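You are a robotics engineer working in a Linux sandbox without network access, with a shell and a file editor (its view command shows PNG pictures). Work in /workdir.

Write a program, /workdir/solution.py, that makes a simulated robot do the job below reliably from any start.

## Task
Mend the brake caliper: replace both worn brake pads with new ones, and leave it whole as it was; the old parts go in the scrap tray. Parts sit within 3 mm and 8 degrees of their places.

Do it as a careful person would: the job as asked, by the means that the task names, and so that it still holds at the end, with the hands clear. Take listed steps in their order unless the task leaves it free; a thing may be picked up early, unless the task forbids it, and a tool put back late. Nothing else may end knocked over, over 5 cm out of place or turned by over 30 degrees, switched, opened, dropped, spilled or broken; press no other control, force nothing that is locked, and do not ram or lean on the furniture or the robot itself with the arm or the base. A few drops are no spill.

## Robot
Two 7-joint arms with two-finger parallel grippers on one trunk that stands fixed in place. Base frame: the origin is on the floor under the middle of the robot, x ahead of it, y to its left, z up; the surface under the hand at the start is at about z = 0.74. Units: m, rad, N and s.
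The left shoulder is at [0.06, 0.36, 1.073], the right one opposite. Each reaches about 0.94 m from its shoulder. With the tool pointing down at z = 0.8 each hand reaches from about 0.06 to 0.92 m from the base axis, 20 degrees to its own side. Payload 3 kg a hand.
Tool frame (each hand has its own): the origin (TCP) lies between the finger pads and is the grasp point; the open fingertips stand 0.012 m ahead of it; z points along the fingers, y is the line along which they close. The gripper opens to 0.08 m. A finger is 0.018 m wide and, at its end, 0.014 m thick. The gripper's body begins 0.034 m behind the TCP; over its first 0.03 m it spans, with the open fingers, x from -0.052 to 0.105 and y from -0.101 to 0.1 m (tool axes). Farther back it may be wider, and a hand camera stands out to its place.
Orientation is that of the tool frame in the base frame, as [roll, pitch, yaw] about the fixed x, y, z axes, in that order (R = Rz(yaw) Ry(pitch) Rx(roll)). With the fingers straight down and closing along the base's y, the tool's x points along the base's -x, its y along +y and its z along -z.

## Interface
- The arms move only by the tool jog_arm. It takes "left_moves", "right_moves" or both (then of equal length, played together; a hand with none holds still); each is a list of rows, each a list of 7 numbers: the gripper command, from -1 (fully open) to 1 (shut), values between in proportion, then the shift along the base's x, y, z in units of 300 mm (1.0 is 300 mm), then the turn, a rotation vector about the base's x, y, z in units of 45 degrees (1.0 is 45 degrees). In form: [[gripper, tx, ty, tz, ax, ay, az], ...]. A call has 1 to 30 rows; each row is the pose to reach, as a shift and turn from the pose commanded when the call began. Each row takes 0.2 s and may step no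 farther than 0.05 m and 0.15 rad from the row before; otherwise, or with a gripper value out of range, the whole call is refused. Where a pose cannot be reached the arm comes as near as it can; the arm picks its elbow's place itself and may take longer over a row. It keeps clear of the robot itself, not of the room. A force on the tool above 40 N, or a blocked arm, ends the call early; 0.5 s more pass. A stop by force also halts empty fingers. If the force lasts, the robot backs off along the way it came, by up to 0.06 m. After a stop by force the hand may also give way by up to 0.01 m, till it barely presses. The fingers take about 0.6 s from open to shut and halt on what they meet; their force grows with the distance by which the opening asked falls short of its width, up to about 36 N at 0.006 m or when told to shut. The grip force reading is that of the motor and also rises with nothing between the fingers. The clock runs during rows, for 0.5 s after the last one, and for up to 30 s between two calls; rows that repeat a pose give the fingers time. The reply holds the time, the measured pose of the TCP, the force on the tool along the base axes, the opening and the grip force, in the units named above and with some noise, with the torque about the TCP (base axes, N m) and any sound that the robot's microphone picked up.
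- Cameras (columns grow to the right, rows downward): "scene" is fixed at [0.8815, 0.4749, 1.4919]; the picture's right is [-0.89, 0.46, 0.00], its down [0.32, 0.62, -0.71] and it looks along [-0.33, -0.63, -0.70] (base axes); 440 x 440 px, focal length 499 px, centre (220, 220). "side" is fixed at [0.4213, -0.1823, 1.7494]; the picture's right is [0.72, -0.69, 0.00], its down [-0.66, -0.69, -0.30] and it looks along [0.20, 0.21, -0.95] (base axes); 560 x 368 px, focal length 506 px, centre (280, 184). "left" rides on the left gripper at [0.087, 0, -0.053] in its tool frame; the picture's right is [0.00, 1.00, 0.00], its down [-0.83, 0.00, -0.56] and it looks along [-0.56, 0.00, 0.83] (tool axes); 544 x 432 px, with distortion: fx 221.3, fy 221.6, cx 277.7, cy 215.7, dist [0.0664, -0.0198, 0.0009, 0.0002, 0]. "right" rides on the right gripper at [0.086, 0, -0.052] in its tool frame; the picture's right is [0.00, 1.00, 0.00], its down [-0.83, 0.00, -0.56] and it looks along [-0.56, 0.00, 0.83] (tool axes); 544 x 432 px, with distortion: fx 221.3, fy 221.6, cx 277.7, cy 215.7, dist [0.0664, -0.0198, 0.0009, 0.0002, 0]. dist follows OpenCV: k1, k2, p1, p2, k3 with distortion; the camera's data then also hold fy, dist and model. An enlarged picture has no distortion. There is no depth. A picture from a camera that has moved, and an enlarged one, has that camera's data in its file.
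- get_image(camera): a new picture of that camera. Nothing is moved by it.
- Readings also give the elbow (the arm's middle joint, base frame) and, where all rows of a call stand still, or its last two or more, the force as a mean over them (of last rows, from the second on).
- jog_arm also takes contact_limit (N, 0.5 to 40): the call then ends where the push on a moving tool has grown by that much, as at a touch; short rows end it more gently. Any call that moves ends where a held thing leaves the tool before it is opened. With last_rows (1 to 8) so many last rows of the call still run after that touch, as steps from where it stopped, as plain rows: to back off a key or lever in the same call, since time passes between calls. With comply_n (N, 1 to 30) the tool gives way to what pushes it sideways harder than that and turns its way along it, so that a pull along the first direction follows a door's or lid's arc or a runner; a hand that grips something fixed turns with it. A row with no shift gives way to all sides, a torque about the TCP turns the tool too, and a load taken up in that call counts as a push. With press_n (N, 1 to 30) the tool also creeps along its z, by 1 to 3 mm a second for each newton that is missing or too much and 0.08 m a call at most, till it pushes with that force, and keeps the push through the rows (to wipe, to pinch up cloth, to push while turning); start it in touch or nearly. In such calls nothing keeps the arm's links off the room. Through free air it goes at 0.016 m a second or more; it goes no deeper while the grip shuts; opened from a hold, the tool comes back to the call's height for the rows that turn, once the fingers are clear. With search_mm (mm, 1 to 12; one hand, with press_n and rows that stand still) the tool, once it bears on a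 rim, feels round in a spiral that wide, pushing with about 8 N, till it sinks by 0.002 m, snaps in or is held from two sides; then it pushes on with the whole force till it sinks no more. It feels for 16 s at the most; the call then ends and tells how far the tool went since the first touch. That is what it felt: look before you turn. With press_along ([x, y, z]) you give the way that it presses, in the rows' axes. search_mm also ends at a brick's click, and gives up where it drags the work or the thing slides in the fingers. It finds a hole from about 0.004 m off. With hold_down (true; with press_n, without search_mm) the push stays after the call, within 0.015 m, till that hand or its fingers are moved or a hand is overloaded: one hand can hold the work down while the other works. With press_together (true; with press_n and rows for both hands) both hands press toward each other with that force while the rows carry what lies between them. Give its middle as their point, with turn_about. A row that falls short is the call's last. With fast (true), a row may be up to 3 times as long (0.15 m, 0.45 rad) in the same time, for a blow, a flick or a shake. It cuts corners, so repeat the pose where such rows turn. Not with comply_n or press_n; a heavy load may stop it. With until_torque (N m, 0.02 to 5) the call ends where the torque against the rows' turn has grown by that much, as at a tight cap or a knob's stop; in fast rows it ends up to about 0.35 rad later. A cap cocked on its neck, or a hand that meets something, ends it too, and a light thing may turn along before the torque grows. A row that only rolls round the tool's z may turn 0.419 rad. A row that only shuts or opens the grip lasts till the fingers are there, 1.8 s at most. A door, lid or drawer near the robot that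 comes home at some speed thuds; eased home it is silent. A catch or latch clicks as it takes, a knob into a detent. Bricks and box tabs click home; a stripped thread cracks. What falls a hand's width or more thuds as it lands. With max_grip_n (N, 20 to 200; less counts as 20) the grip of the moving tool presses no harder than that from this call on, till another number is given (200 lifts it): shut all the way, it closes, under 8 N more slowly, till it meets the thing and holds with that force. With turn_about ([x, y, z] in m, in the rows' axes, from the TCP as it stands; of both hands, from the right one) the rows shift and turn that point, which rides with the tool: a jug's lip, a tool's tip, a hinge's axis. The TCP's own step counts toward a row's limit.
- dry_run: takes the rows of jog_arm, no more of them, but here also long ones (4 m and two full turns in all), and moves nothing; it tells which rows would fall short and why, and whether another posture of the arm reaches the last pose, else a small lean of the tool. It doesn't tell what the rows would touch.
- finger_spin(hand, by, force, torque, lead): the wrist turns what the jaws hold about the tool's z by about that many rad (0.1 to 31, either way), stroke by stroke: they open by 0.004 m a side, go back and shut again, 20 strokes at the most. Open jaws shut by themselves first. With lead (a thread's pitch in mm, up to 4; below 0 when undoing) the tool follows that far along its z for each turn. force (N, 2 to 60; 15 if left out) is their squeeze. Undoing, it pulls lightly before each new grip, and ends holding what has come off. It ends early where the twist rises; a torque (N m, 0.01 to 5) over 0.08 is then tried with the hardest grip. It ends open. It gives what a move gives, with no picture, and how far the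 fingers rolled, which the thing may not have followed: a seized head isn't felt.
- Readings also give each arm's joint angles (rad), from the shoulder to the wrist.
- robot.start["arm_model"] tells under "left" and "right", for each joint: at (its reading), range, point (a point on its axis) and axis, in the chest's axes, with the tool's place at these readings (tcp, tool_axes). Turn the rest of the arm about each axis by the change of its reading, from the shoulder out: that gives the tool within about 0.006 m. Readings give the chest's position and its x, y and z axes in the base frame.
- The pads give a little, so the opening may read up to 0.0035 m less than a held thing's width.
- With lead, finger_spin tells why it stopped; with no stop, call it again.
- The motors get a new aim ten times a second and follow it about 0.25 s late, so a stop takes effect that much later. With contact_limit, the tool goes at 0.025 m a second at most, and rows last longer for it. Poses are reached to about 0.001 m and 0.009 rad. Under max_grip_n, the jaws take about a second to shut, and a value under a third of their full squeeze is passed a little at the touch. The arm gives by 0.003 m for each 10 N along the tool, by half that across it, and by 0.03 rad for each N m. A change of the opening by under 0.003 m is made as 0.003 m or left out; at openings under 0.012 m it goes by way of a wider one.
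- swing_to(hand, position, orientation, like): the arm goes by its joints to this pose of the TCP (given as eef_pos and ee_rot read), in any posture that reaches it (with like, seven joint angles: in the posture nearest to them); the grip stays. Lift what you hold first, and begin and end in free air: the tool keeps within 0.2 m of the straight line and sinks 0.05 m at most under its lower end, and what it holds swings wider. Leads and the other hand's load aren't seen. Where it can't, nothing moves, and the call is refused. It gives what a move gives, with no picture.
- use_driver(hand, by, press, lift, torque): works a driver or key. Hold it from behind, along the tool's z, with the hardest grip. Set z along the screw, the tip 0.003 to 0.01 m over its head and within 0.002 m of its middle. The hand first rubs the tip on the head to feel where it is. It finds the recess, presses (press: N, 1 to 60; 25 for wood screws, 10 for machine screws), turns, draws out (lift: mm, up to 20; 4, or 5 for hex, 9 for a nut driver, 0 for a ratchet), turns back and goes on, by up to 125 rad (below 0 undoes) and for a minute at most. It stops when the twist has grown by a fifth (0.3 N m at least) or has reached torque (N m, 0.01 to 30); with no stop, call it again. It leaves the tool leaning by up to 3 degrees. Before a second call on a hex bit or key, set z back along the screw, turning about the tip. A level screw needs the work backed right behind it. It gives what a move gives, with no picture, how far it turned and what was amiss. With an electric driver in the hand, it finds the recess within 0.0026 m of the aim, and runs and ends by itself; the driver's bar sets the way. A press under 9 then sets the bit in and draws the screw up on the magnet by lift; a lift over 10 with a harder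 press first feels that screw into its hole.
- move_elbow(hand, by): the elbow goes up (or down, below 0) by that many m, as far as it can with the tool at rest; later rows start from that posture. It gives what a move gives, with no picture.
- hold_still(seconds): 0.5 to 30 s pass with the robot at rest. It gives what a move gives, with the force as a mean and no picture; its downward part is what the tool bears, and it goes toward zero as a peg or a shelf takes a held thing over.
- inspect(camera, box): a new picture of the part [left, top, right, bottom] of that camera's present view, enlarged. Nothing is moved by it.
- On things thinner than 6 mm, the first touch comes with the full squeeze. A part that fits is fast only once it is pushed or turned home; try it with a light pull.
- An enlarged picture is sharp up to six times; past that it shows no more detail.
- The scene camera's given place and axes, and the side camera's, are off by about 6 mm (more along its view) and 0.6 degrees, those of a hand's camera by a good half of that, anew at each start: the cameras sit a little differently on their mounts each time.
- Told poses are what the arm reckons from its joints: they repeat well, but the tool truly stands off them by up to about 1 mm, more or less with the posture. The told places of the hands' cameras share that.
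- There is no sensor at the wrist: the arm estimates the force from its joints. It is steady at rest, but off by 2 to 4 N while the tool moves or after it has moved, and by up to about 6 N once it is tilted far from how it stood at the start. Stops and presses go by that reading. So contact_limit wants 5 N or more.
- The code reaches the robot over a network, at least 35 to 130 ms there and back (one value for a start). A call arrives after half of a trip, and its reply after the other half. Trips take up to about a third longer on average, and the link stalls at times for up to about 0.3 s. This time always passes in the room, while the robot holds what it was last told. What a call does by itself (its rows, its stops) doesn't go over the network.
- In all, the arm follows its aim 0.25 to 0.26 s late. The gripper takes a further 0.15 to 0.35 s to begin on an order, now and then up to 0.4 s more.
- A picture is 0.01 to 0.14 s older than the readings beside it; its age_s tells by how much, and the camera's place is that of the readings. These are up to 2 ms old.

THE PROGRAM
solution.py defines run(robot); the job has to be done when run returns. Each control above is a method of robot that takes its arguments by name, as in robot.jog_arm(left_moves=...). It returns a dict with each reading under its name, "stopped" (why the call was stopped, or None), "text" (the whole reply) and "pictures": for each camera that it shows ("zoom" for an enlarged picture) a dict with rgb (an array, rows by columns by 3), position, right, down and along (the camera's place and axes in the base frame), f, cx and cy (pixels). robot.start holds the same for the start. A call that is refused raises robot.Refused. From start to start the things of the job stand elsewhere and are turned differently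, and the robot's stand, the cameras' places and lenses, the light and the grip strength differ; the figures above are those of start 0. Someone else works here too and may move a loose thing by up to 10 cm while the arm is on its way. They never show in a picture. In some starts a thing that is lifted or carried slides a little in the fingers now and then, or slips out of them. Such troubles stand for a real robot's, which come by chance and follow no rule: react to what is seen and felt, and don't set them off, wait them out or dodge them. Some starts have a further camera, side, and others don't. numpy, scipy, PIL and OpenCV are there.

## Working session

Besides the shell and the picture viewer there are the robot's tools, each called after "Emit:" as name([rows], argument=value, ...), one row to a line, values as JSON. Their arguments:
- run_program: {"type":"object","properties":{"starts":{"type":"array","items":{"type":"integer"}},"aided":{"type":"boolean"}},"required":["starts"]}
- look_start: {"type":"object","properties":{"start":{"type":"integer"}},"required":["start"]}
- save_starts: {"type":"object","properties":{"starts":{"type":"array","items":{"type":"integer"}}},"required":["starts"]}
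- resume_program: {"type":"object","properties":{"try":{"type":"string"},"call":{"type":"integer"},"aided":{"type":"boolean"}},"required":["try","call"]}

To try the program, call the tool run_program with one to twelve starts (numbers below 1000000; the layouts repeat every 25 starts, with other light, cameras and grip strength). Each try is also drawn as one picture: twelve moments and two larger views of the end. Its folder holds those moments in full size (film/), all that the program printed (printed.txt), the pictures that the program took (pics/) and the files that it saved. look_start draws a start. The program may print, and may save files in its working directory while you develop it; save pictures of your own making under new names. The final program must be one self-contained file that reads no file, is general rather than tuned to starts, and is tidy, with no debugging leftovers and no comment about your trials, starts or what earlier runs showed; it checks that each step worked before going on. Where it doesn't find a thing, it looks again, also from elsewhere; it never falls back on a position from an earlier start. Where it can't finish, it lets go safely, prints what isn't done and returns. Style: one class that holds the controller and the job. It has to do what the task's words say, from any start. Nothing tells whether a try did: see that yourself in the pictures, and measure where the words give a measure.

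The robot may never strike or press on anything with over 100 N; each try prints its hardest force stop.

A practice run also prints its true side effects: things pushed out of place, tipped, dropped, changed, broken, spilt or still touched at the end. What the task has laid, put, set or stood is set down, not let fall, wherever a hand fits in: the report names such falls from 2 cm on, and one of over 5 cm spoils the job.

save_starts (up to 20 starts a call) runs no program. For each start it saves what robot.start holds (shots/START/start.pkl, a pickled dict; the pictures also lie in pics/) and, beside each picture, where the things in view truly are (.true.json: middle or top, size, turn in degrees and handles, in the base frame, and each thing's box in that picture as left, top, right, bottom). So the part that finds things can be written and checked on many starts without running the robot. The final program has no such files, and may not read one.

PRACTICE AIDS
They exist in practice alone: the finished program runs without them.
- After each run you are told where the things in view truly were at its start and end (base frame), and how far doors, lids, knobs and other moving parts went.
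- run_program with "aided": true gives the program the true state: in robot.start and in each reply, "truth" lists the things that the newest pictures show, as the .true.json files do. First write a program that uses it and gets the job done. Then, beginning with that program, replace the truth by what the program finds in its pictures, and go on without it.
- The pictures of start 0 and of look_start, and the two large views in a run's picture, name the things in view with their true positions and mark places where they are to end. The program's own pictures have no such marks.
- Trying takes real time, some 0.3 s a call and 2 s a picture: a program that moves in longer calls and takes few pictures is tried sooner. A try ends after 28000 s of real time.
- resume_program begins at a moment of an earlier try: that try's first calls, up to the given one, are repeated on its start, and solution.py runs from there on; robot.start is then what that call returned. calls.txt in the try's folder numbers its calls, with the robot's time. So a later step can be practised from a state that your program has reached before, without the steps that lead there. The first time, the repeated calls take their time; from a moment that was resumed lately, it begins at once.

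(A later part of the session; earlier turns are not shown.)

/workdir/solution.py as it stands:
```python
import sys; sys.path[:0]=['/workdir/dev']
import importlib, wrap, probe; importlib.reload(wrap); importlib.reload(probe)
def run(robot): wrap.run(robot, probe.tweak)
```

```bash
cd /workdir; sed -n 420,760p job.py
```

```text
                           dropped=False, **more)


def loose_part(*description, seat, grip, depth, width, opening, lift=35, strays=(np.eye(4),), **more):
    """A thing that has a seat on the caliper.

    It is taken with the TCP `depth` above its grip point, where it is `width` wide, and comes
    free after its lift. Strays are the ways it may have turned or shifted when it was dropped.
    """
    return thing(*description, seat=seat, grip=grip, depth=depth, width=width, opening=opening, lift=lift,
                 strays=strays, in_hand=None, park=None, **more)


def pad(name, body, lining, colours, rests, side, **more):
    flat = [(body, pose(-12, 0, 1.77, ry=-90)), (body, pose(12, 0, lining, ry=90))]
    tipped = [pose(0, -12 * way, -6, rx=42 * way) @ pose(z=12) for way in SIDES]
    return loose_part(name, body, (0, 0, -12), 50, colours, (200, 5000), rests + flat, ALL_ROUND, side=side,
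                      seat=pose(9.75 * side, rz=90 + 90 * side), grip=(0, 0, 15.5), depth=0, width=19.5,
                      opening=30, lift=60, strays=[pose(), *tipped], **more)


def middle_of(item, where=None):
    return apply(item.pose if where is None else where, item.middle)


def raised(frame, height):
    return pose(z=height) @ frame


def wrapped(angle, centre):
    return (angle - centre + 180) % 360 - 180 + centre


class CaliperRepair:
    """Drives the two arms through the repair. A step that fails raises RuntimeError."""

    def __init__(self, robot):
        self.robot, self.reply, self.troubles = robot, robot.start, (RuntimeError, robot.Refused)
        self.left, self.right = self.arms = self.make_arm('left', 1), self.make_arm('right', -1)
        self.active, self.bench, self.work_area = None, 740.0, ((400, 950), (-480, 480))
        self.caliper = thing('caliper', CALIPER, (0, 0, -64), 130, [STEEL_BLUE], (9000, 40000),
                             [(CALIPER, pose(z=BENCH_BELOW))], (-25, 0, 25))
        self.tray = thing('scrap tray', TRAY, (0, 0, 20), 130, [RED], (9000, 45000), [(TRAY, pose())],
                          HALF_ROUND, seen=0.58)
        self.cover = loose_part('dust cover', COVER, (0, 0, 18), 70, [GREY], (2500, 14000), [(COVER, pose())],
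                                HALF_ROUND, seat=pose(), grip=(0, 0, 12), depth=6, width=61.6, opening=80)
        self.pin = loose_part('pad pin', PIN, (18, 0, 0), 50, [GREY], (150, 1500), [(PIN, pose(-18, 0, 5.5, ry=4))],
                              ALL_ROUND, seat=pose(-24.5, 0, 9), grip=(-10.5, 0, 0), depth=7.3, width=10.7,
                              opening=14, strays=[pose(), pose(-20), pose(-40)])
        rolls = [pose(z=6.5, ry=angle) @ pose(z=-6.5) for angle in (0, 90, -90, 180)]
        self.spring = loose_part('pad spring', SPRING, (0, 0, 6.5), 50, [GREY], (250, 2500),
                                 [(SPRING, rolled) for rolled in rolls], HALF_ROUND, seat=pose(), grip=(0, 0, 6.5),
                                 depth=10.5, width=52.6, opening=66, strays=rolls)
        self.worn = [pad(f'{name} worn pad', WORN_PAD, 3.9, [GREY, RUST], [], side, seen=0.33)
                     for name, side in (('near', -1), ('far', 1))]
        self.new = [pad(f'{name} new pad', NEW_PAD, 7.34, [BRIGHT_BLUE], [(RACKED_PAD, pose(z=46))], side)
                    for name, side in (('far', 1), ('near', -1))]
        self.pads = self.worn + self.new
        self.parts = [self.cover, self.pin, self.spring, *self.pads]
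        for part in self.parts:
            part.seated = part not in self.new

    def make_arm(self, name, side):
        picture = self.robot.start['pictures'][name]
        arm = SimpleNamespace(name=name, side=side, lens=picture, opening=80, held=None, held_width=0,
                              lean=0, camera_error=np.eye(4), caliper=None)
        arm.aim = self.tool(arm)
        arm.mount = inv(arm.aim) @ camera_pose(picture)
        return arm

    # ----------------------------------------------------------------------------------- motion

    def tool(self, arm):
        return pose(*np.multiply(self.reply[f'{arm.name}_eef_pos'], 1000),
                    *np.degrees(self.reply[f'{arm.name}_ee_rot']))

    def width(self, arm):
        return self.reply[f'{arm.name}_grip_width'] * 1000

    def other(self, arm):
        return self.right if arm is self.left else self.left

    @staticmethod
    def rows(arm, targets):
        steps = (difference(target, arm.aim) for target in targets)
        return {f'{arm.name}_moves': [[1 - arm.opening / 40, *map(float, shift / 300), *map(float, turn / 45)]
                                      for shift, turn in steps]}

    @staticmethod
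    def detour(arm, target, level):
        """The pose halfway, if one is needed to turn the wrist the way that it has room for."""
        start, end = (wrapped(heading(frame), -72 * arm.side) for frame in (arm.aim, target))
        halfway = pose(*(arm.aim[:2, 3] + target[:2, 3]) / 2, level, rz=(start + end) / 2) @ DOWN
        return [halfway] if abs(end - start) > 120 else []

    def reaches(self, arm, *targets):
        path = [*self.detour(arm, targets[0], self.safe_level(arm)), *targets]
        return 'fall short' not in self.robot.dry_run(**self.rows(arm, path))['text']

    def move(self, arm, target, step=40, hold=0, **options):
        """Go straight, `step` mm a row. Tells whether a touch (contact_limit) ended the move."""
        shift, turn = difference(target, arm.aim)
        count = max(1, int(np.ceil(max(norm(shift) / step, norm(turn) / 7.5))))
        path = [displaced(arm.aim, shift * k / count, turn * k / count) for k in range(1, count + 1)]
        path += [target] * hold
        for first in range(0, len(path), 30):
            self.reply = self.robot.jog_arm(**self.rows(arm, path[first:first + 30]), **options)
            stopped, short = self.reply['stopped'], 'out of reach' in self.reply['text']
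            arm.aim = self.tool(arm) if stopped or short else path[first:first + 30][-1]
            if stopped and 'left the tool' not in stopped and 'contact_limit' in options:
                return True
            if stopped and ('left the tool' not in stopped or arm.held):
                raise RuntimeError(stopped)
        return False

    def shift(self, arm, vector, **options):
        return self.move(arm, pose(*vector) @ arm.aim, **options)

    def approach(self, arm, target, way):
        """Come up to the target along a way, taking out the error that friction leaves."""
        error = np.zeros((2, 3))
        for back in (8, 4, 0):
            wanted = pose(*-way * back) @ target
            self.move(arm, displaced(wanted, *error), step=20)
            error += 0.7 * np.array(difference(wanted, self.tool(arm)))
            if norm(error[0]) > 4:
                raise RuntimeError('the hand falls short of its aim')
        return displaced(target, *error)

    def open_to(self, arm, opening):
        arm.opening = opening
        self.move(arm, arm.aim, hold=3)

    @staticmethod
    def hang(arm, tool):
        """How far the fingertips and what they hold reach below the TCP."""
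        points = FINGERTIPS if not arm.held else [*FINGERTIPS, *apply(arm.held.in_hand, arm.held.body.points)]
        return tool[2, 3] - apply(tool, points)[:, 2].min()

    def safe_level(self, arm):
        """Height of the TCP at which the fingers and what they hold clear the caliper."""
        hang = max(self.hang(arm, arm.aim), self.hang(arm, DOWN))
        return self.bench + BENCH_BELOW + (36 if self.cover.seated else 20) + hang + 12

    def travel(self, arm, target, level=None):
        """Rise, cross over and come down."""
        shift, turn = difference(target, arm.aim)
        if norm(shift[:2]) > 20 or norm(turn) > 30:
            level = max(self.safe_level(arm) if level is None else level, target[2, 3])
            if arm.aim[2, 3] < level - 1:
                self.shift(arm, UP * (level - arm.aim[2, 3]), step=15)
            for waypoint in (*self.detour(arm, target, level), raised(target, level - target[2, 3])):
                self.move(arm, waypoint)
            if self.reply[f'{arm.name}_elbow'][1] * arm.side > 0.45:
                self.reply = self.robot.move_elbow(hand=arm.name, by=0.1)
                arm.aim = self.tool(arm)
        if norm(np.r_[difference(target, arm.aim)]) > 0.01:
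            self.move(arm, target, step=20)

    def with_room(self, arm, pivot, offset, floor):
        """Tool pose at an offset from a pivot, with the fingers and their load above the floor.

        It is slanted about the pivot's y axis as little as keeps the hand within reach, and clear
        of the bench and the caliper.
        """
        for slant in sorted(range(-176, 184, 8), key=abs):
            target = pivot @ pose(ry=slant) @ offset
            target = raised(target, max(0, floor + self.hang(arm, target) - target[2, 3]))
            x, y, z = apply(inv(arm.caliper) @ target, HAND).T
            blocked = (z < 3 - BENCH_BELOW) | ((abs(x) < 50) & (abs(y) < 68) & (z < 20))
            if target[2, 2] < -0.4 and not blocked.any() and self.reaches(arm, target):
                return target
        raise RuntimeError('there is no room for the hand')

    def stand_by(self, arm):
        across = self.caliper.pose[1, 3] + 380 * arm.side
        self.travel(arm, pose(450, across, self.bench + 300) @ DOWN)

    def use(self, arm):
        """Get an arm ready for work, with the other one out of the way."""
        self.stand_by(self.other(arm))
        self.active = arm
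        if arm.caliper is None:
            self.prepare(arm)

    # ----------------------------------------------------------------------------------- seeing

    def look(self, arm, point=None, radius=0):
        """An enlarged picture of what lies within the radius of a point, or the whole view."""
        size = np.array(arm.lens['rgb'].shape[1::-1])
        centre, half = size / 2, size * 0.49
        if point is not None:
            seen = apply(inv(self.tool(arm) @ arm.mount @ arm.camera_error), point)
            scale = arm.lens['f'] / max(seen[2], 30)
            half = size * np.clip(radius * scale / size[1], 0.085, 0.49)
            centre = np.clip(seen[:2] * scale + (arm.lens['cx'], arm.lens['cy']), half, size - half)
        reply = self.robot.inspect(camera=arm.name, box=[*map(float, centre - half), *map(float, centre + half)])
        return make_view(reply['pictures']['zoom'], arm, self.width(arm))

    def place_of(self, arm, item, caliper=None):
        """Where the arm expects a thing; None if that is not known."""
        if caliper is None:
            caliper = self.caliper.pose if arm.caliper is None else arm.caliper
        if item is self.caliper:
            return caliper
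        for holder in self.arms:
            if item is holder.held:
                return self.tool(holder) @ item.in_hand
        return caliper @ item.seat if item.seated else item.pose

    def measure(self, arm, view, item, guess, spread, pivot=None, body=None):
        """Pose and score of a thing near the guess. Turns are about its middle unless a pivot is given."""
        others = [(other.body, self.place_of(arm, other, guess if item is self.caliper else None))
                  for other in (self.caliper, *self.parts) if other is not item]
        others = [gripper_in(view), *(other for other in others if other[1] is not None)]
        if pivot is None:
            pivot = pose(*middle_of(item, guess), rz=heading(guess))
        found, score = fit([(view, body or item.body, others)], guess, pivot, spread)
        twins = [other for other in self.pads if item in self.pads and other is not item and other.pose is not None]
        return found, score * all(norm(middle_of(other) - middle_of(item, found)) > 8 for other in twins)

    def scan(self, arm, item):
        """Look for a thing in the arm's whole view, first near its last place, and not where others lie."""
        rests = item.rests if item.dropped or item in self.pads else item.rests[:1]
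        levels = [self.bench + middle_of(item, rest)[2] for _, rest in rests]
        grid = np.stack(np.meshgrid(*(np.arange(*limits) for limits in self.work_area), levels[0]), -1)[:, :, 0]
        view = self.look(arm)
        spots = patches(view, tints(view, self.bench), item.colours, grid, item.areas)
        for part in self.parts:
            if part is not item and part is not arm.held and part.pose is not None:
                place = project(view, apply(inv(view.eye), middle_of(part)))
                spots = [spot for spot in spots if norm(project(view, apply(inv(view.eye), spot)) - place) > 25]
        spread = (item.radius / 4, item.radius / 4, 4, 0, 8 if item in self.pads else 0, 16)
        for spot in sorted(spots, key=lambda spot: norm(spot[:2] - item.near[:2]))[:5]:
            view, results = self.look(arm, spot, item.radius * 1.3), []
            eye = view.eye[:3, 3]
            for (body, rest), level in zip(rests, levels):
                x, y, _ = eye + (spot - eye) * (level - eye[2]) / (spot[2] - eye[2])
                results += [(*self.measure(arm, view, item, pose(x, y, self.bench, rz=turn) @ rest, spread,
                                           body=body), body) for turn in item.turns]
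            found, score, body = max(results, key=lambda result: result[1])
            if score > item.seen + 0.05:
                item.pose, item.shown = found, body
                return True
        return False

    def find(self, arm, item, examine):
        """Examine a thing at its last place; if it is not there, look for it from several sides."""
        item.pose = self.place_of(arm, item)
        if item.pose is not None:
            if examine(arm, item):
                return
            item.near, item.seated = middle_of(item), False
        for dx, dy in ((-40, 0), (-110, 90), (-110, -90), (-170, 0), (0, 60), (0, -60)):
            eyrie = pose(max(item.near[0] + dx, 420), item.near[1] + dy, self.bench + 190) @ DOWN
            if self.reaches(arm, eyrie):
                self.travel(arm, eyrie)
                if self.scan(arm, item) and examine(arm, item):
                    return
        item.pose = None
        raise RuntimeError(f'the {item.name} is nowhere to be seen')

    def survey(self):
        """Find the caliper, moving the hands only if it does not show from where they are."""
        if not any(self.scan(arm, self.caliper) for arm in self.arms):
            self.travel(self.left, pose(450, 380, self.bench + 310) @ DOWN)
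            self.find(self.right, self.caliper, self.scan)
        x, y, top = self.caliper.pose[:3, 3]
        self.bench, self.work_area = top - BENCH_BELOW, ((x - 262, x + 100), (y - 480, y + 480))
        self.tray.near = (x, y - 250)
        for part in self.parts:
            part.pose, part.near = self.place_of(self.left, part), (x, y + 230)

    def prepare(self, arm):
        """Calibrate the arm's camera on its own fingers and on the caliper."""
        caliper = self.caliper.pose
        arm.lean = next((lean for lean in (0, 8, 16) if self.reaches(
            arm, *(caliper @ pose(25, 0, z, ry=-lean) @ DOWN for z in (90, 15)))), 24)
        bodies = [(CALIPER, pose()), *((part.body, part.seat) for part in self.parts if part.seated)]
        for back in (150, 190, 120):
            self.travel(arm, caliper @ pose(-back, 90 * arm.side, 100) @ DOWN)
            finger_views, caliper_views, mounts = [], [], []
            for opening in (18, 45, 72):
                self.open_to(arm, opening)
                finger_views.append(self.look(arm, arm.aim[:3, 3], 22 + 0.45 * opening))
                mounts.append(inv(self.tool(arm)) @ finger_views[-1].told)
            for offset in ((-40, 70 * arm.side, 80), (-40, -30 * arm.side, 80), (0, 0, 70)):
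                self.move(arm, caliper @ pose(*offset, ry=-arm.lean) @ DOWN, hold=1)
                caliper_views.append(self.look(arm, apply(caliper, (0, 0, -20)), 90))
                mounts.append(inv(self.tool(arm)) @ caliper_views[-1].told)
            mean = np.mean([difference(mount, arm.mount) for mount in mounts], 0)
            arm.mount = displaced(arm.mount, *mean)
            for view in finger_views + caliper_views:
                view.tool = view.told @ inv(arm.mount)
            camera_error, found, score = calibrate(finger_views, caliper_views, caliper, bodies)
            if score > self.caliper.seen:
                arm.camera_error, arm.caliper, self.caliper.pose = camera_error, found, found
                self.bench = found[2, 3] - BENCH_BELOW
                return
        raise RuntimeError(f'the {arm.name} camera could not be calibrated')

    def choose_parking(self, arm):
        """Pick bare spots of the bench, with room for the hand, for the parts that go back in."""
        self.travel(arm, arm.caliper @ pose(-150, 240 * arm.side, 120) @ DOWN)
        view = self.look(arm)
        bare, square = norm(tints(view, self.bench), axis=2) < 0.3, box(range(-40, 41, 4), range(-40, 41, 4), (0,))
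        spots = [arm.caliper @ pose(-185, y * arm.side, -BENCH_BELOW) for y in (280, 190, 370, 100, 10)]
        spots.sort(key=lambda spot: sampled(view, bare, apply(spot, square)).sum() < 0.9 * len(square))
        self.spring.park, self.pin.park, self.cover.park = spots[:3]

    def measure_grip(self, arm, view=None):
        """Find how the held part sits in the fingers now."""
        part = arm.held
        view = view or self.look(arm, middle_of(part, self.place_of(arm, part)), part.radius)
        guess = view.tool @ part.in_hand
        found, score = self.measure(arm, view, part, guess, (6, 1, 7, 2, 14, 2), view.tool)
        if score < part.seen + 0.15:
            wider = self.measure(arm, view, part, guess, (14, 1.5, 14, 4, 45, 5), view.tool)
            found, score = wider if wider[1] > score + 0.03 else (found, score)
        if score < part.seen:
            raise RuntimeError(f'the {part.name} does not show in the fingers')
        part.in_hand = inv(view.tool) @ found

    def locate(self, arm, part, spread):
        """Measure a part near its last place, allowing it to lie askew if it does not show well."""
        view = self.look(arm, middle_of(part), part.radius)
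        guesses = [part.pose @ stray for stray in part.strays] if part.dropped else [part.pose]

        def best_within(limits):
            return max((self.measure(arm, view, part, guess, limits, body=part.shown) for guess in guesses),
                       key=lambda result: result[1])

        found, score = best_within(spread)
        if score < part.seen + (0 if part.seated else 0.15):
            wider = best_within(np.multiply(ASKEW, (1, 1, 1, part is not self.pin, 1, 1)))
            found, score = wider if wider[1] > max(score, part.seen) + 0.06 else (found, score)
        if score > part.seen:
            part.pose = found
        return score > part.seen

    def examine(self, arm, part):
```

```bash
cd /workdir; sed -n 760,1100p job.py
```

```text
    def examine(self, arm, part):
        """Measure a part from just behind its grip."""
        arm.opening = part.opening
        self.travel(arm, self.grip_pose(arm, part) @ pose(z=-48))
        return self.locate(arm, part, (3, 3, 0.8, 2, 4, 4) if part.seated else (12, 12, 2, 2, 10, 20))

    def examine_tray(self, arm, tray):
        self.travel(arm, tray.pose @ pose(10, 0, self.safe_level(arm) - self.bench) @ DOWN)
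        view = self.look(arm, middle_of(tray), tray.radius)
        found, score = self.measure(arm, view, tray, tray.pose, (15, 15, 1, 0, 0, 10))
        if score > tray.seen:
            tray.pose = found
        return score > tray.seen

    def confirm(self, arm, part, expected, spread):
        """Look at a part that has been let go, and note where it lies."""
        part.pose, part.shown = expected, part.body
        if not self.locate(arm, part, spread):
            raise RuntimeError(f'the {part.name} is not where it was put')

    def in_tray(self, part):
        return (part in self.worn and self.tray.pose is not None
                and (abs(apply(inv(self.tray.pose), middle_of(part))) < (55, 75, 20)).all())

    # --------------------------------------------------------------------------------- handling

    def lies_flat(self, part):
        return part in self.pads and abs(roll(part.pose)) > 60

    @staticmethod
    def slant(part):
        """By how much a held part is turned in the fingers, its far end toward the camera."""
        return roll(DOWN @ part.in_hand @ pose(rz=heading(part.seat)))

    def grip_pose(self, arm, part):
        """Tool pose on a part such that the tool faces forward when the part is in its seat.

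        A pad that lies flat is taken by the sides of its plate, with its tab away from the camera.
        """
        if self.lies_flat(part):
            across = pose(z=-24, ry=-90) if roll(part.pose) > 0 else pose(z=-24, ry=90) @ pose(rz=180)
            return self.with_room(arm, part.pose @ across, pose(z=5) @ DOWN, self.bench)
        lean = arm.lean if part in self.pads else 0
        pivot = part.pose @ pose(*part.grip, rz=heading(part.seat)) @ pose(ry=-lean)
        return self.with_room(arm, pivot, pose(z=part.depth) @ DOWN, self.bench + 1)

    def grasp(self, arm, part):
        """Close the fingers on a part that has just been measured."""
        width, opening = (43.5, 50) if self.lies_flat(part) else (part.width, part.opening)
        on_caliper = abs(part.pose[2, 3] - self.bench - BENCH_BELOW) < 18
        arm.opening = opening if on_caliper else min(opening + 8, 80)
        target = self.grip_pose(arm, part)
        way = target[:3, 2]
        self.travel(arm, target @ pose(z=-40))
        behind = self.approach(arm, target @ pose(z=-18), way)
        self.move(arm, pose(*18 * way) @ behind, step=4, contact_limit=8)
        if (target - self.tool(arm))[:3, 3] @ way > 3.8:
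            raise RuntimeError(f'the fingers met something above the {part.name}')
        arm.opening = 0
        self.move(arm, arm.aim, max_grip_n=20 if part in self.worn else 200)
        self.move(arm, arm.aim, hold=1)
        if abs(self.width(arm) - width) > 3:
            raise RuntimeError(f'the fingers missed the {part.name}')
        arm.held, arm.held_width = part, self.width(arm)
        part.in_hand, part.seated = inv(self.tool(arm)) @ part.pose, False

    def withdraw(self, arm):
        """Take the held part clear of where it is: a threaded pin along its holes, all else upward."""
        where = self.place_of(arm, arm.held)
        x, y, z = (inv(arm.caliper @ self.pin.seat) @ where)[:3, 3]
        if arm.held is self.pin and x > -55 and np.hypot(y, z) < 5:
            self.shift(arm, -(64 + x) * arm.caliper[:3, 0], step=6)
        else:
            way = where[:3, 2] if arm.held in self.pads and where[2, 2] > 0.85 else UP
            self.shift(arm, way * np.clip(self.safe_level(arm) - arm.aim[2, 3], 0, arm.held.lift), step=7)

    def let_go(self, arm, opening, back=48):
        arm.held = None
        self.open_to(arm, min(opening, 80))
        self.move(arm, arm.aim @ pose(z=-back), step=15)

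    def lower(self, arm, target):
        """Bring the held part down on what lies under it, which should be at the target."""
        self.move(arm, raised(target, 8), step=20)
        for limit in (5, 8):
            self.move(arm, raised(target, -3), step=2, contact_limit=limit)
            if self.tool(arm)[2, 3] < target[2, 3] + 3:
                return
        raise RuntimeError(f'something lies under the {arm.held.name}')

    def set_aside(self, arm, part):
        """Lay a part on its spot of the bench, the right way up as far as the hand can turn it."""
        spot = part.park @ part.rests[0][1]
        pivot = spot @ pose(*part.grip)

        def laying():
            return self.with_room(arm, pivot, inv(pivot) @ spot @ inv(part.in_hand), self.bench)

        self.travel(arm, raised(laying(), 15))
        self.measure_grip(arm)
        self.lower(arm, laying())
        self.let_go(arm, arm.held_width + 16)
        self.confirm(arm, part, spot, (12, 12, 2, 2, 4, 20))
        if part is self.spring and abs(roll(part.pose)) > 45:
            raise RuntimeError('the pad spring lies rolled over')
        part.dropped = False

    def hand_over(self, giver, part):
        """Pass a pad that is held by its sides to the other hand, which takes it by its tab."""
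        taker = self.other(giver)
        self.travel(giver, giver.caliper @ pose(-150, 0, 110, rz=-90 * giver.side) @ pose(ry=-45) @ DOWN)
        self.measure_grip(giver)
        self.active, taker.opening = taker, part.opening + 8
        part.pose, part.shown = self.place_of(giver, part), part.body
        self.travel(taker, self.grip_pose(taker, part) @ pose(z=-48))
        if not self.locate(taker, part, (4, 4, 4, 3, 3, 3)):
            raise RuntimeError(f'the {part.name} does not show in the other hand')
        self.grasp(taker, part)
        self.let_go(giver, 60, 60)
        self.use(taker)

    def swing_down(self, arm, part, spot):
        """Stand a pad on its edge at a spot and let it swing down in the fingers till it almost lies."""
        foot = apply(part.in_hand, (0, 0, -37.7))
        length, lean = np.hypot(foot[0], foot[2]), np.degrees(np.arctan2(foot[0], foot[2]))

        def swung(pad_tilt, tool_tilt):
            return spot @ pose(ry=-pad_tilt) @ pose(z=length, ry=pad_tilt - tool_tilt) @ DOWN

        first = max(25 - lean, 15)
        self.move(arm, raised(swung(first, first + lean), 80))
        self.lower(arm, raised(swung(first, first + lean), 1))
        for pad_tilt, tool_tilt in ((30, 22), (35, 19), (45, 12), (55, 6), (65, 0), (72, 0)):
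            self.move(arm, raised(swung(pad_tilt, tool_tilt), -1), step=4)
        return spot @ pose(-37.7, 0, 3, ry=-90) @ pose(rz=heading(part.seat))

    def scrap(self, arm, part):
        """Lay a worn pad flat in the tray."""
        self.find(arm, self.tray, self.examine_tray)
        self.measure_grip(arm)
        floor = self.bench + 4
        spot = pose(*apply(self.tray.pose, (25, 35 * part.side, 0))[:2], floor, rz=heading(self.tray.pose))
        if abs(self.slant(part)) < 50:
            lying = self.swing_down(arm, part, spot)
        else:
            target = self.with_room(arm, spot @ pose(-35), DOWN, floor)
            self.travel(arm, raised(target, 40))
            self.lower(arm, target)
            lying = self.place_of(arm, part)
        self.let_go(arm, arm.held_width + 12, 70)
        self.confirm(arm, part, lying, (14, 8, 2.5, 2, 5, 15))
        self.find(arm, self.tray, self.examine_tray)
        if not self.in_tray(part):
            raise RuntimeError(f'the {part.name} is not in the tray')

    def line_up(self, arm, part, way, distance):
        """Hold a part at a distance from its seat, and measure it and the caliper in one picture."""
        self.travel(arm, pose(*-way * distance) @ arm.caliper @ part.seat @ inv(part.in_hand))
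        view = self.look(arm, middle_of(part, pose(*-way * distance / 2) @ arm.caliper @ part.seat), 65)
        self.measure_grip(arm, view)
        found, score = self.measure(arm, view, self.caliper, arm.caliper, (1.2, 1.2, 1.2, 0, 0, 0.4))
        return found if score > self.caliper.seen else arm.caliper

    def slide_in(self, arm, part, way, entry, standoff, nudges, limit, slack):
        """Slide a part along a way to within `slack` of its seat, with a light push.

        Where it catches, it is drawn back, measured again and tried with the next nudge sideways.
        Gives the tool's pose for the part at home.
        """
        for number, nudge in enumerate(nudges):
            caliper = self.line_up(arm, part, way, standoff + 3 * number)
            home = caliper @ pose(*nudge) @ part.seat @ inv(part.in_hand)
            start = self.approach(arm, pose(*-way * entry) @ home, way)
            self.move(arm, pose(*way * (entry + 1)) @ start, step=3, contact_limit=limit)
            if (home - self.tool(arm))[:3, 3] @ way < slack:
                return caliper @ part.seat @ inv(part.in_hand)
            self.move(arm, start, step=8)
        raise RuntimeError(f'the {part.name} does not go in')

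    def press_home(self, arm, way, home, overshoot, limit):
        """Push firmly toward the tool's pose at home, and tell whether the part was heard to snap in."""
        self.shift(arm, way * ((home - self.tool(arm))[:3, 3] @ way + overshoot), step=3, contact_limit=limit)
        snapped = 'snap' in self.reply['text']
        self.move(arm, self.tool(arm))
        return snapped

    def leave_seated(self, arm, part):
        self.let_go(arm, part.opening)
        seat = arm.caliper @ part.seat
        self.confirm(arm, part, seat, (4, 3, 4, 3, 6, 4))
        if norm(middle_of(part) - middle_of(part, seat)) > 2.3 or norm(difference(part.pose, seat)[1]) > 6.5:
            raise RuntimeError(f'the {part.name} is not seated')
        part.seated = True

    def fit_pad(self, arm, part):
        """Slide the pad in where its slot leaves it most play, then set it back against the piston."""
        nudges = [(dx - 1.15 * part.side, dy, 0) for dx, dy in ((0, 0), (1, 0), (-1, 0), (0, 1.2), (0, -1.2))]
        home = self.slide_in(arm, part, -UP, 42, 60, nudges, 8, 2.5)
        self.shift(arm, UP)
        self.shift(arm, np.append((home - self.tool(arm))[:2, 3], 0))
        self.shift(arm, -2.5 * UP, step=2, contact_limit=5)
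        self.leave_seated(arm, part)

    def fit_spring(self, arm, part):
        """Pass the spring between the pads' tabs edge first, then level it, which spreads them."""
        caliper = self.line_up(arm, part, -UP, 32)

        def holding(x, z, tilt):
            return caliper @ pose(x, 0, z, ry=-tilt) @ inv(part.in_hand)

        self.move(arm, holding(3, 30, 38))
        self.approach(arm, holding(3, 25, 38), -UP)
        for target in (holding(2.2, 21, 38), holding(0, 17, 38), holding(0, 11, 38)):
            if self.move(arm, target, step=3, contact_limit=8):
                raise RuntimeError('the pad spring catches on a pad')
        self.move(arm, holding(0, 11, 19))
        self.move(arm, holding(0, 11, 0))
        self.lower(arm, holding(0, 0, 0))
        self.leave_seated(arm, part)

    def fit_pin(self, arm, part):
        """Thread the pin and push it home, if need be with the shut fingertips on its head."""
        way = arm.caliper[:3, 0]
        nudges = [(0, dy, dz) for dy, dz in ((0, 0), (0, 1.2), (0, -1.2), (1, 0), (-1, 0))]
        home = self.slide_in(arm, part, way, 54, 74, nudges, 10, 28)
        if not self.press_home(arm, way, home, 4, 20):
            part.pose = arm.caliper @ part.seat
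            self.let_go(arm, part.opening, 16)
            arm.opening, home = 0, part.pose @ pose(-21.2, 0, 6.5) @ DOWN
            self.move(arm, pose(*-34 * way + 16 * UP) @ home, hold=3)
            self.approach(arm, pose(*-34 * way) @ home, -UP)
            if not any(self.press_home(arm, way, home, 10, limit) for limit in (28, 34)):
                raise RuntimeError('the pad pin did not snap in')
            self.shift(arm, -6 * way)
        self.leave_seated(arm, part)

    def fit_cover(self, arm, part):
        nudges = [(dx, dy, 0) for dx, dy in ((0, 0), (1, 0), (-1, 0), (0, 1), (0, -1))]
        home = self.slide_in(arm, part, -UP, 22, 32, nudges, 8, 4)
        if not any(self.press_home(arm, -UP, home, 14 + extra, 34 + extra) for extra in (0, 3)):
            raise RuntimeError('the dust cover did not snap on')
        self.leave_seated(arm, part)

    # -------------------------------------------------------------------------------------- job

    def recover(self, arm, part):
        """After a failed step: keep what is still held, else note where it fell, and get clear."""
        arm.aim = self.tool(arm)
        if arm.held and abs(self.width(arm) - arm.held_width) < 3.5:
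            self.withdraw(arm)
            return
        if arm.held:
            part.near, part.dropped = middle_of(part, self.place_of(arm, part)), True
            places = [place for place in (part.pose, arm.caliper @ part.seat)
                      if norm((middle_of(part, place) - part.near)[:2]) < 55]
            part.pose = places[0] if places else None
        self.let_go(arm, max(part.opening, self.width(arm)), 30)

    def attempt(self, arm, part, deliver):
        """Take a part, unless it is held, and deliver it. A bad grip is changed first."""
        holder = next((hand for hand in self.arms if hand.held), arm)
        self.use(holder)
        if not holder.held:
            self.find(holder, part, self.examine)
            if self.in_tray(part):
                return True
            self.grasp(holder, part)
            self.withdraw(holder)
        if part in self.new and abs(self.slant(part)) > 50:
            self.hand_over(holder, part)
        elif part not in self.pads and deliver != self.set_aside and abs(self.slant(part)) > 18:
            self.set_aside(holder, part)
        else:
            deliver(holder, part)
            return True
        return False

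    def carry(self, arm, part, deliver):
        """Deliver a part, starting again from wherever it is when a step fails."""
        failed = False
        for _ in range(ATTEMPTS):
            try:
                if failed:
                    self.recover(self.active, part)
                failed = False
                if self.attempt(arm, part, deliver):
                    return
            except self.troubles as trouble:
                print(f'{part.name}: {trouble}')
                failed = True
        raise RuntimeError(f'gave up on the {part.name}')

    def abandon(self, arm):
        """Set down what the arm holds, open its fingers and take it out of the way."""
        if arm.held:
            self.withdraw(arm)
            self.travel(arm, arm.caliper @ pose(-170, 90 * arm.side, 0) @ DOWN)
            self.shift(arm, -BENCH_BELOW * UP, step=3, contact_limit=6)
        self.let_go(arm, self.width(arm) + 10)
        self.stand_by(arm)

    def repair(self, to_do):
        """Do the job, striking each step off the list once it has been checked."""
        self.survey()
        main = self.left if self.caliper.pose[1, 3] > 15 else self.right
        self.use(main)
        self.choose_parking(main)
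        while to_do:
            _, arm, part, deliver = to_do[0]
            self.carry(arm or main, part, deliver)
            to_do.pop(0)
        self.stand_by(main)

    def work(self):
        to_do = [*(('take off', None, part, self.set_aside) for part in (self.cover, self.pin, self.spring)),
                 *(('scrap', self.right, part, self.scrap) for part in self.worn),
                 *(('fit', self.left, part, self.fit_pad) for part in self.new),
                 ('refit', None, self.spring, self.fit_spring), ('refit', None, self.pin, self.fit_pin),
                 ('refit', None, self.cover, self.fit_cover)]
        try:
            self.repair(to_do)
        except self.troubles as trouble:
            print(f'Stopped: {trouble}. Not done:', ', '.join(f'{verb} the {part.name}' for verb, _, part, _ in to_do))
            for arm in self.arms if self.active else ():
                with suppress(*self.troubles):
                    self.abandon(arm)


def run(robot):
    CaliperRepair(robot).work()
```

```bash
cd /workdir; cat dev/wrap.py; cat dev/drops.py; cat dev/perturb.py; cat tools/rep.py; cat tools/lg.sh; cat dev/sol_wrap.py; cat tools/sv.py
```

```text
"""development wrapper: logs calls, fits and truth; the job itself never sees the truth"""
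import sys, os, pickle, traceback, importlib, time
sys.path[:0]=['/workdir']
import numpy as np, cv2
import job
importlib.reload(job)
from job import *
np.set_printoptions(precision=1,suppress=True,linewidth=250)
def six(M):
    import warnings
    with warnings.catch_warnings():
        warnings.simplefilter('ignore'); return np.r_[M[:3,3],Rotation.from_matrix(M[:3,:3]).as_euler('xyz',degrees=True)]
class Spy:
    def __init__(s,robot):
        s.r=robot; s.start=robot.start; s.Refused=robot.Refused; s.log=open('log.txt','w'); s.n=0; s.known={}; s.truth=None; s.events=[]; s.t=0
    def say(s,*a): print(*a,file=s.log,flush=True)
    def __getattr__(s,name):
        f=getattr(s.r,name)
        def call(**kw):
            s.n+=1
            try: q=f(**kw)
            except Exception as e: s.say(s.n,name,'EXC',e); raise
            st=[fr.name for fr in traceback.extract_stack() if fr.filename.endswith('job.py')][2:]
            s.t=q.get('clock',s.t)
            if name in('jog_arm','move_elbow','swing_to'):
                h=kw.get('hand') or ('left' if 'left_moves' in kw else 'right')
                extra=[l for l in q['text'].split('\n') if l and not l.startswith(('left_','right_','clock','chest','left joints allow','right joints allow','stops so far'))]
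                P=pose(*np.array(q[h+'_eef_pos'])*1000,*np.degrees(q[h+'_ee_rot']))
                s.say(s.n,'/'.join(x for x in st if x not in('move','carry','work')),h[0],'t',q['clock'],six(P@DOWN),'F',np.array(q[h+'_contact_force']),'w %.1f g %.0f'%(q[h+'_grip_width']*1000,q[h+'_finger_force']),'ey %.2f'%q[h+'_elbow'][1],' | '.join(x[:110] for x in extra))
            elif name=='dry_run':
                if 'fall short' in q['text']: s.say(s.n,'dry_run',q['text'][:150].replace('\n',' '))
            else:
                s.say(s.n,'LOOK','/'.join(st[2:]))
                s.truth=q.get('truth')
                for t in s.truth or ():
                    if 'centre' in t and t['name']!='leaflet':
                        k=(t['name'],tuple(t['centre']),t['yaw'],t['tilt'])
                        if k not in s.known: s.say('        T',*k)
                        s.known[k]=1
            return q
        return call
def run(robot, tweak=None):
    spy=Spy(robot); fits=[]; views=[]; real=job.fit; names={id(v):k for k,v in vars(job).items() if isinstance(v,SimpleNamespace)}
    def fit(looks,guess,pivot,spread):
        F,sc=real(looks,guess,pivot,spread); v,body,others=looks[0]; nm=names.get(id(body),'fingers')
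        st=[fr.name for fr in traceback.extract_stack() if fr.filename.endswith('job.py') and fr.name not in('measure','<genexpr>')]
        if not hasattr(v,'k'):
            v.k=len(views); views.append(dict(rgb=v.rgb,focal=v.focal,centre=v.centre,eye=v.eye,tool=v.tool,width=v.width,call=spy.n,truth=spy.truth))
        P,_=visible_edges(v,body,F,others)
        fits.append(dict(k=v.k,name=nm,by=st[-1],F=F,score=sc,guess=guess,pivot=pivot,spread=spread,px=project(v,apply(inv(v.eye)@F,P)),others=[(names.get(id(b)),w) for b,w in others]))
        if st[-1]!='scan' or sc>.35: spy.say('      fit v%d'%v.k,st[-1],nm,'%.2f'%sc,six(F),'d',six(inv(pivot)@F@inv(guess)@pivot))
        return F,sc
    job.fit=fit
    def pr(*a): spy.say('PRINT',*a); print(f'[{spy.n}]',*[str(x)[:110] for x in a])
    job.print=pr
    try:
        if tweak: tweak(job,spy)
        else: job.run(spy)
    except Exception:
        spy.say(traceback.format_exc()); print(traceback.format_exc()[-500:])
    finally:
        job.fit=real; pickle.dump(dict(views=views,fits=fits),open('fits.pkl','wb'))
"""dev: emulate a slip-out at a random moment of each chosen carry; go on even if the job gives a part up"""
import numpy as np, time
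from numpy.linalg import inv, norm
D=[7,10,8,22,18,12,10,16,12,9]
def make(only, stop=10, lo=1.5, attempts=5, window=None):
  def tweak(J, spy):
    rng=np.random.default_rng(time.time_ns()%2**32); J.ATTEMPTS=attempts
    class T(J.CaliperRepair):
        k=-1; left_t=None; tell=None
        def carry(s, arm, part, deliver):
            s.k+=1; s.left_t=rng.uniform(*(window or (lo,D[s.k]))) if s.k in only else None; s.note=''; s.errs=[]
            if s.k>=stop or getattr(part,'gone',0): return
            J.print=lambda *a:(spy.say('PRINT',*a),s.errs.append(str(a[0]).split(': ',1)[1].replace(part.name,'').replace('the ','')[:26]))
            n=spy.n
            try: super().carry(arm,part,deliver); res='ok'
            except RuntimeError:
                res='FAIL'; part.gone=1; part.seated=False; part.pose=None
                try: s.abandon(s.active)
                except Exception as e: res+=str(e)[:30]
            e=[x for i,x in enumerate(s.errs) if x not in s.errs[:i] and 'emul' not in x]
            if s.note or e: print(res,s.k,part.name.split()[-2:][part.name.endswith('pad')-1],f'[{n}-{spy.n}]',s.note,*(['|','; '.join(e)] if e else []))
        def move(s, arm, target, step=40, hold=0, **o):
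            if s.left_t is None or not arm.held or arm.opening>0: return super().move(arm,target,step,hold,**o)
            sh,tu=J.difference(target,arm.aim); n=max(1,int(np.ceil(max(norm(sh)/step,norm(tu)/7.5)))); dur=.2*n+.6
            if s.left_t>dur: s.left_t-=dur; return super().move(arm,target,step,hold,**o)
            f=s.left_t/dur; s.left_t=None; a0=arm.aim; part=arm.held
            if super().move(arm,J.displaced(a0,sh*f,tu*f),step,0,**o): return True
            g=f if 'contact_limit' in o else min(1,f+3/n)
            at=J.apply(inv(arm.caliper),J.middle_of(part,s.place_of(arm,part)))
            arm.held=None; arm.opening=min(80,arm.held_width+10)
            super().move(arm,J.displaced(a0,sh*g,tu*g),step,2); arm.opening=0; super().move(arm,arm.aim); arm.held=part
            spy.say('SLIP',part.name); s.tell=(part,at,arm.caliper); s.note=f'at {at.round().astype(int)}'
            raise RuntimeError('left the tool (emulated)')
        def look(s,arm,*a):
            v=super().look(arm,*a)
            if s.tell:
                part,at,C=s.tell; name=part.name if part not in s.pads else part.name.split()[1]+' brake pad'
                c=[(J.apply(inv(C),np.array(t['centre'])*1000),t) for t in spy.truth if t['name']==name and 'centre' in t]
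                known=[J.apply(inv(C),J.middle_of(p)) for p in s.pads if p is not part and p.pose is not None]+([np.array([-27,269,-34])] if s.k==5 else [])
                c=[x for x in c if all(norm(x[0]-q)>9 for q in known)]
                if c:
                    p,t=min(c,key=lambda x:norm(x[0]-at)); s.note+=f' -> {p.round().astype(int)} y{t["yaw"]+90:.0f} t{t["tilt"]}'; s.tell=None
            return v
    T(spy).work()
  return tweak
"""dev: emulate moved things and slip-outs, then let the job recover by itself"""
import numpy as np, time
from numpy.linalg import inv, norm
def make(moves=True, slips=2, only=None):
  def tweak(J, spy):
    rng=np.random.default_rng(time.time_ns()%2**32)
    chosen=set(only) if only is not None else set(rng.choice(10,slips,replace=False))
    class T(J.CaliperRepair):
        k=-1; drop=None
        def choose_parking(s, arm):
            super().choose_parking(arm); s.nominal={}
            if not moves: return
            parts=(s.cover,s.pin,s.spring); rad={'dust cover':55,'pad pin':40,'pad spring':35}
            for _ in range(1000):
                new=[]
                for p in parts:
                    a=rng.uniform(0,2*np.pi); r=rng.uniform(50,100); new.append(J.pose(r*np.cos(a),r*np.sin(a))@p.park@J.pose(rz=rng.uniform(-40,40)))
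                L=[(inv(arm.caliper)@n)[:3,3] for n in new]
                ok=all(-235<l[0]<-85-rad[p.name] for l,p in zip(L,parts))
                ok&=all(norm(L[i]-L[j])>rad[parts[i].name]+rad[parts[j].name]+5 for i in range(3) for j in range(i))
                if ok: break
            for p,n in zip(parts,new): s.nominal[p.name]=p.park; p.park=n
        def carry(s, arm, part, deliver):
            s.k+=1
            if s.k in chosen: s.drop=rng.uniform(18,32)
            if s.k>=7 and part.name in s.nominal:
                spy.say('MOVED',part.name,(inv(s.nominal[part.name])@part.park)[:2,3]); part.park=s.nominal[part.name]; part.pose=part.park@part.rests[0][1]
            if s.k==4 and moves:
                a=rng.uniform(0,2*np.pi); s.tray.pose=J.pose(80*np.cos(a)*.5-30,80*np.sin(a))@s.tray.pose@J.pose(rz=rng.uniform(-25,25))
            super().carry(arm,part,deliver)
        def withdraw(s, arm):
            if s.drop is None: return super().withdraw(arm)
            h,s.drop=s.drop,None; part=arm.held
            print('SLIP',part.name,s.k,int(h)); spy.say('SLIP',part.name)
            if part is s.pin and s.k==1:
                super().withdraw(arm); s.shift(arm,J.UP*h,step=7)
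            else: s.shift(arm,J.UP*h,step=7)
            arm.opening=min(80,arm.held_width+8); held,arm.held=arm.held,None
            s.shift(arm,J.UP*6,step=4,hold=3); arm.opening=0; s.shift(arm,J.UP*6,step=4,hold=3); arm.held=held
            raise RuntimeError('left the tool (emulated)')
    T(spy).work()
  return tweak
def edit(*pairs, path='/workdir/job.py'):
    s=open(path).read()
    for a,b in zip(pairs[::2],pairs[1::2]):
        assert s.count(a)==1,(s.count(a),a)
        s=s.replace(a,b)
    open(path,'w').write(s)
def between(start,end,new,path='/workdir/job.py'):
    s=open(path).read(); assert s.count(start)==1,(s.count(start),start); i=s.index(start); j=s.index(end,i+1)
    open(path,'w').write(s[:i]+new+s[j:])
#!/bin/bash
# lg.sh run from to : log lines of calls from..to
awk -v a=$2 -v b=$3 '/^[0-9]+ /{n=$1} n>=a&&n<=b' /workdir/runs/$1/log.txt | grep -v "^[0-9]* LOOK" | sed -E 's/  +/ /g; s/stopped in row ([0-9]+) \((left|right) hand\): the force on the tool changed.*/TOUCH\1/; s/ ey -?[0-9.]+//' | cut -c1-${4:-170}
import sys; sys.path[:0]=['/workdir/dev']
import importlib, wrap; importlib.reload(wrap)
run = wrap.run
"""sv.py COLS SCALE run:v1,v2 ... -> /tmp/a.png with the best fit of each body overlaid"""
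import sys; sys.path[:0]=['/workdir/tools']
import pickle, glob, numpy as np, cv2
from montage import montage
cols,scale=int(sys.argv[1]),float(sys.argv[2]); ims=[]; lab=[]
for a in sys.argv[3:]:
    r,ids=a.split(':'); D=pickle.load(open(f'/workdir/runs/{r}/fits.pkl','rb'))
    for i in ids.split(','):
        raw=i.endswith('r'); i=int(i.rstrip('r'))%len(D['views']); v=D['views'][i]; im=((v['rgb']/255.)**.75*255).astype(np.uint8).copy(); best={}
        for f in D['fits']:
            if f['k']==i and f['score']>best.get(f['name'],{'score':-9})['score']: best[f['name']]=f
        for f,c in zip(best.values(),[(0,255,0),(255,0,255),(0,255,255),(255,255,0)]):
            if not raw:
                for x,y in f['px']: cv2.circle(im,(int(x*16),int(y*16)),14,c,-1,cv2.LINE_AA,4)
        ims.append(im); lab.append(f"{r} v{i} c{v['call']} "+' '.join(f"{f['by']} {n} {f['score']:.2f}" for n,f in best.items()))
montage(ims,'/tmp/a.png',cols,scale,lab)
```

```bash
cd /workdir; cp job.py solution.py; cp job.py dev/job_029.py
```

```text
(no output)
```

Emit:
run_program(starts=[26,31,32,33])

```text
start 26: the program ran to its end; ended at 434 s after 354 calls; force stops 0; side effects: none; picture: runs/029_start26/film.png
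truly, at the start (base frame, m): new brake pad middle [0.729, 0.259, 0.776], turned -90.0 degrees; new brake pad middle [0.729, 0.191, 0.776], turned -90.0 degrees; dust cover middle [0.755, -0.01, 0.828], turned -90.0 degrees; scrap tray top [0.745, -0.275, 0.744], turned -90.0 degrees; scrap tray middle [0.745, -0.275, 0.754], turned -90.0 degrees
truly, at the end (base frame, m): new brake pad middle [0.748, -0.01, 0.8], turned -90.0 degrees; new brake pad middle [0.761, -0.01, 0.8], turned 90.0 degrees; dust cover middle [0.755, -0.01, 0.828], turned -90.0 degrees; worn brake pad middle [0.738, -0.311, 0.746], turned -90.0 degrees; worn brake pad middle [0.739, -0.241, 0.746], turned 90.0 degrees; scrap tray top [0.745, -0.275, 0.744], turned -90.0 degrees; blue plug middle [0.559, -0.6, 0.746], turned -180.0 degrees; black plug middle [0.627, -0.585, 0.746], turned -180.0 degrees; scrap tray middle [0.745, -0.275, 0.754], turned -90.0 degrees; yellow plug middle [0.697, -0.595, 0.746], turned -180.0 degrees

start 31: the program ran to its end; ended at 455 s after 341 calls; force stops 0; side effects: none; picture: runs/029_start31/film.png
truly, at the start (base frame, m): new brake pad middle [0.579, 0.259, 0.776], turned -90.0 degrees; new brake pad middle [0.579, 0.191, 0.776], turned -90.0 degrees; dust cover middle [0.605, -0.01, 0.828], turned -90.0 degrees; scrap tray top [0.595, -0.275, 0.744], turned -90.0 degrees; scrap tray middle [0.595, -0.275, 0.754], turned -90.0 degrees; leaflet middle [0.841, -0.075, 0.873], turned -84.0 degrees
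truly, at the end (base frame, m): new brake pad middle [0.599, -0.01, 0.8], turned -90.0 degrees; new brake pad middle [0.612, -0.01, 0.8], turned 90.0 degrees; dust cover middle [0.605, -0.01, 0.828], turned -90.0 degrees; worn brake pad middle [0.589, -0.309, 0.746], turned -90.0 degrees; worn brake pad middle [0.589, -0.239, 0.746], turned 90.0 degrees; scrap tray top [0.595, -0.275, 0.744], turned -90.0 degrees; scrap tray middle [0.595, -0.275, 0.754], turned -90.0 degrees; black plug middle [0.477, -0.585, 0.746], turned -180.0 degrees; blue plug middle [0.409, -0.6, 0.746], turned -180.0 degrees; yellow plug middle [0.547, -0.595, 0.746], turned -180.0 degrees

start 32: the program ran to its end; ended at 441 s after 349 calls; force stops 0; side effects: none; picture: runs/029_start32/film.png
truly, at the start (base frame, m): new brake pad middle [0.629, 0.359, 0.776], turned -90.0 degrees; new brake pad middle [0.629, 0.291, 0.776], turned -90.0 degrees; dust cover middle [0.655, 0.09, 0.828], turned -90.0 degrees; scrap tray top [0.645, -0.175, 0.744], turned -90.0 degrees; scrap tray middle [0.645, -0.175, 0.754], turned -90.0 degrees; leaflet middle [0.916, 0.025, 0.873], turned -102.0 degrees
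truly, at the end (base frame, m): new brake pad middle [0.649, 0.091, 0.8], turned -90.0 degrees; new brake pad middle [0.661, 0.09, 0.8], turned 90.0 degrees; dust cover middle [0.655, 0.09, 0.828], turned -90.0 degrees; worn brake pad middle [0.642, -0.21, 0.746], turned -90.0 degrees; worn brake pad middle [0.641, -0.14, 0.746], turned 90.0 degrees; scrap tray top [0.645, -0.175, 0.744], turned -90.0 degrees; black plug middle [0.527, -0.485, 0.746], turned -180.0 degrees; blue plug middle [0.459, -0.5, 0.746], turned -180.0 degrees; scrap tray middle [0.645, -0.175, 0.754], turned -90.0 degrees; yellow plug middle [0.597, -0.495, 0.746], turned -180.0 degrees

start 33: the program ran to its end; ended at 426 s after 352 calls; force stops 0; side effects: none; picture: runs/029_start33/film.png
truly, at the start (base frame, m): new brake pad middle [0.729, 0.309, 0.776], turned -90.0 degrees; new brake pad middle [0.729, 0.241, 0.776], turned -90.0 degrees; dust cover middle [0.755, 0.04, 0.828], turned -90.0 degrees; scrap tray top [0.745, -0.225, 0.744], turned -90.0 degrees; scrap tray middle [0.745, -0.225, 0.754], turned -90.0 degrees; black plug middle [0.627, -0.535, 0.746], turned -180.0 degrees; yellow plug middle [0.697, -0.545, 0.746], turned -180.0 degrees; blue plug middle [0.559, -0.55, 0.746], turned -180.0 degrees
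truly, at the end (base frame, m): new brake pad middle [0.748, 0.04, 0.8], turned -90.0 degrees; new brake pad middle [0.761, 0.04, 0.8], turned 90.0 degrees; dust cover middle [0.755, 0.04, 0.828], turned -90.0 degrees; worn brake pad middle [0.741, -0.259, 0.746], turned -90.0 degrees; worn brake pad middle [0.739, -0.19, 0.746], turned 90.0 degrees; scrap tray top [0.745, -0.225, 0.744], turned -90.0 degrees; blue plug middle [0.559, -0.55, 0.746], turned -180.0 degrees; black plug middle [0.627, -0.535, 0.746], turned -180.0 degrees; scrap tray middle [0.745, -0.225, 0.754], turned -90.0 degrees; yellow plug middle [0.697, -0.545, 0.746], turned -180.0 degrees
```

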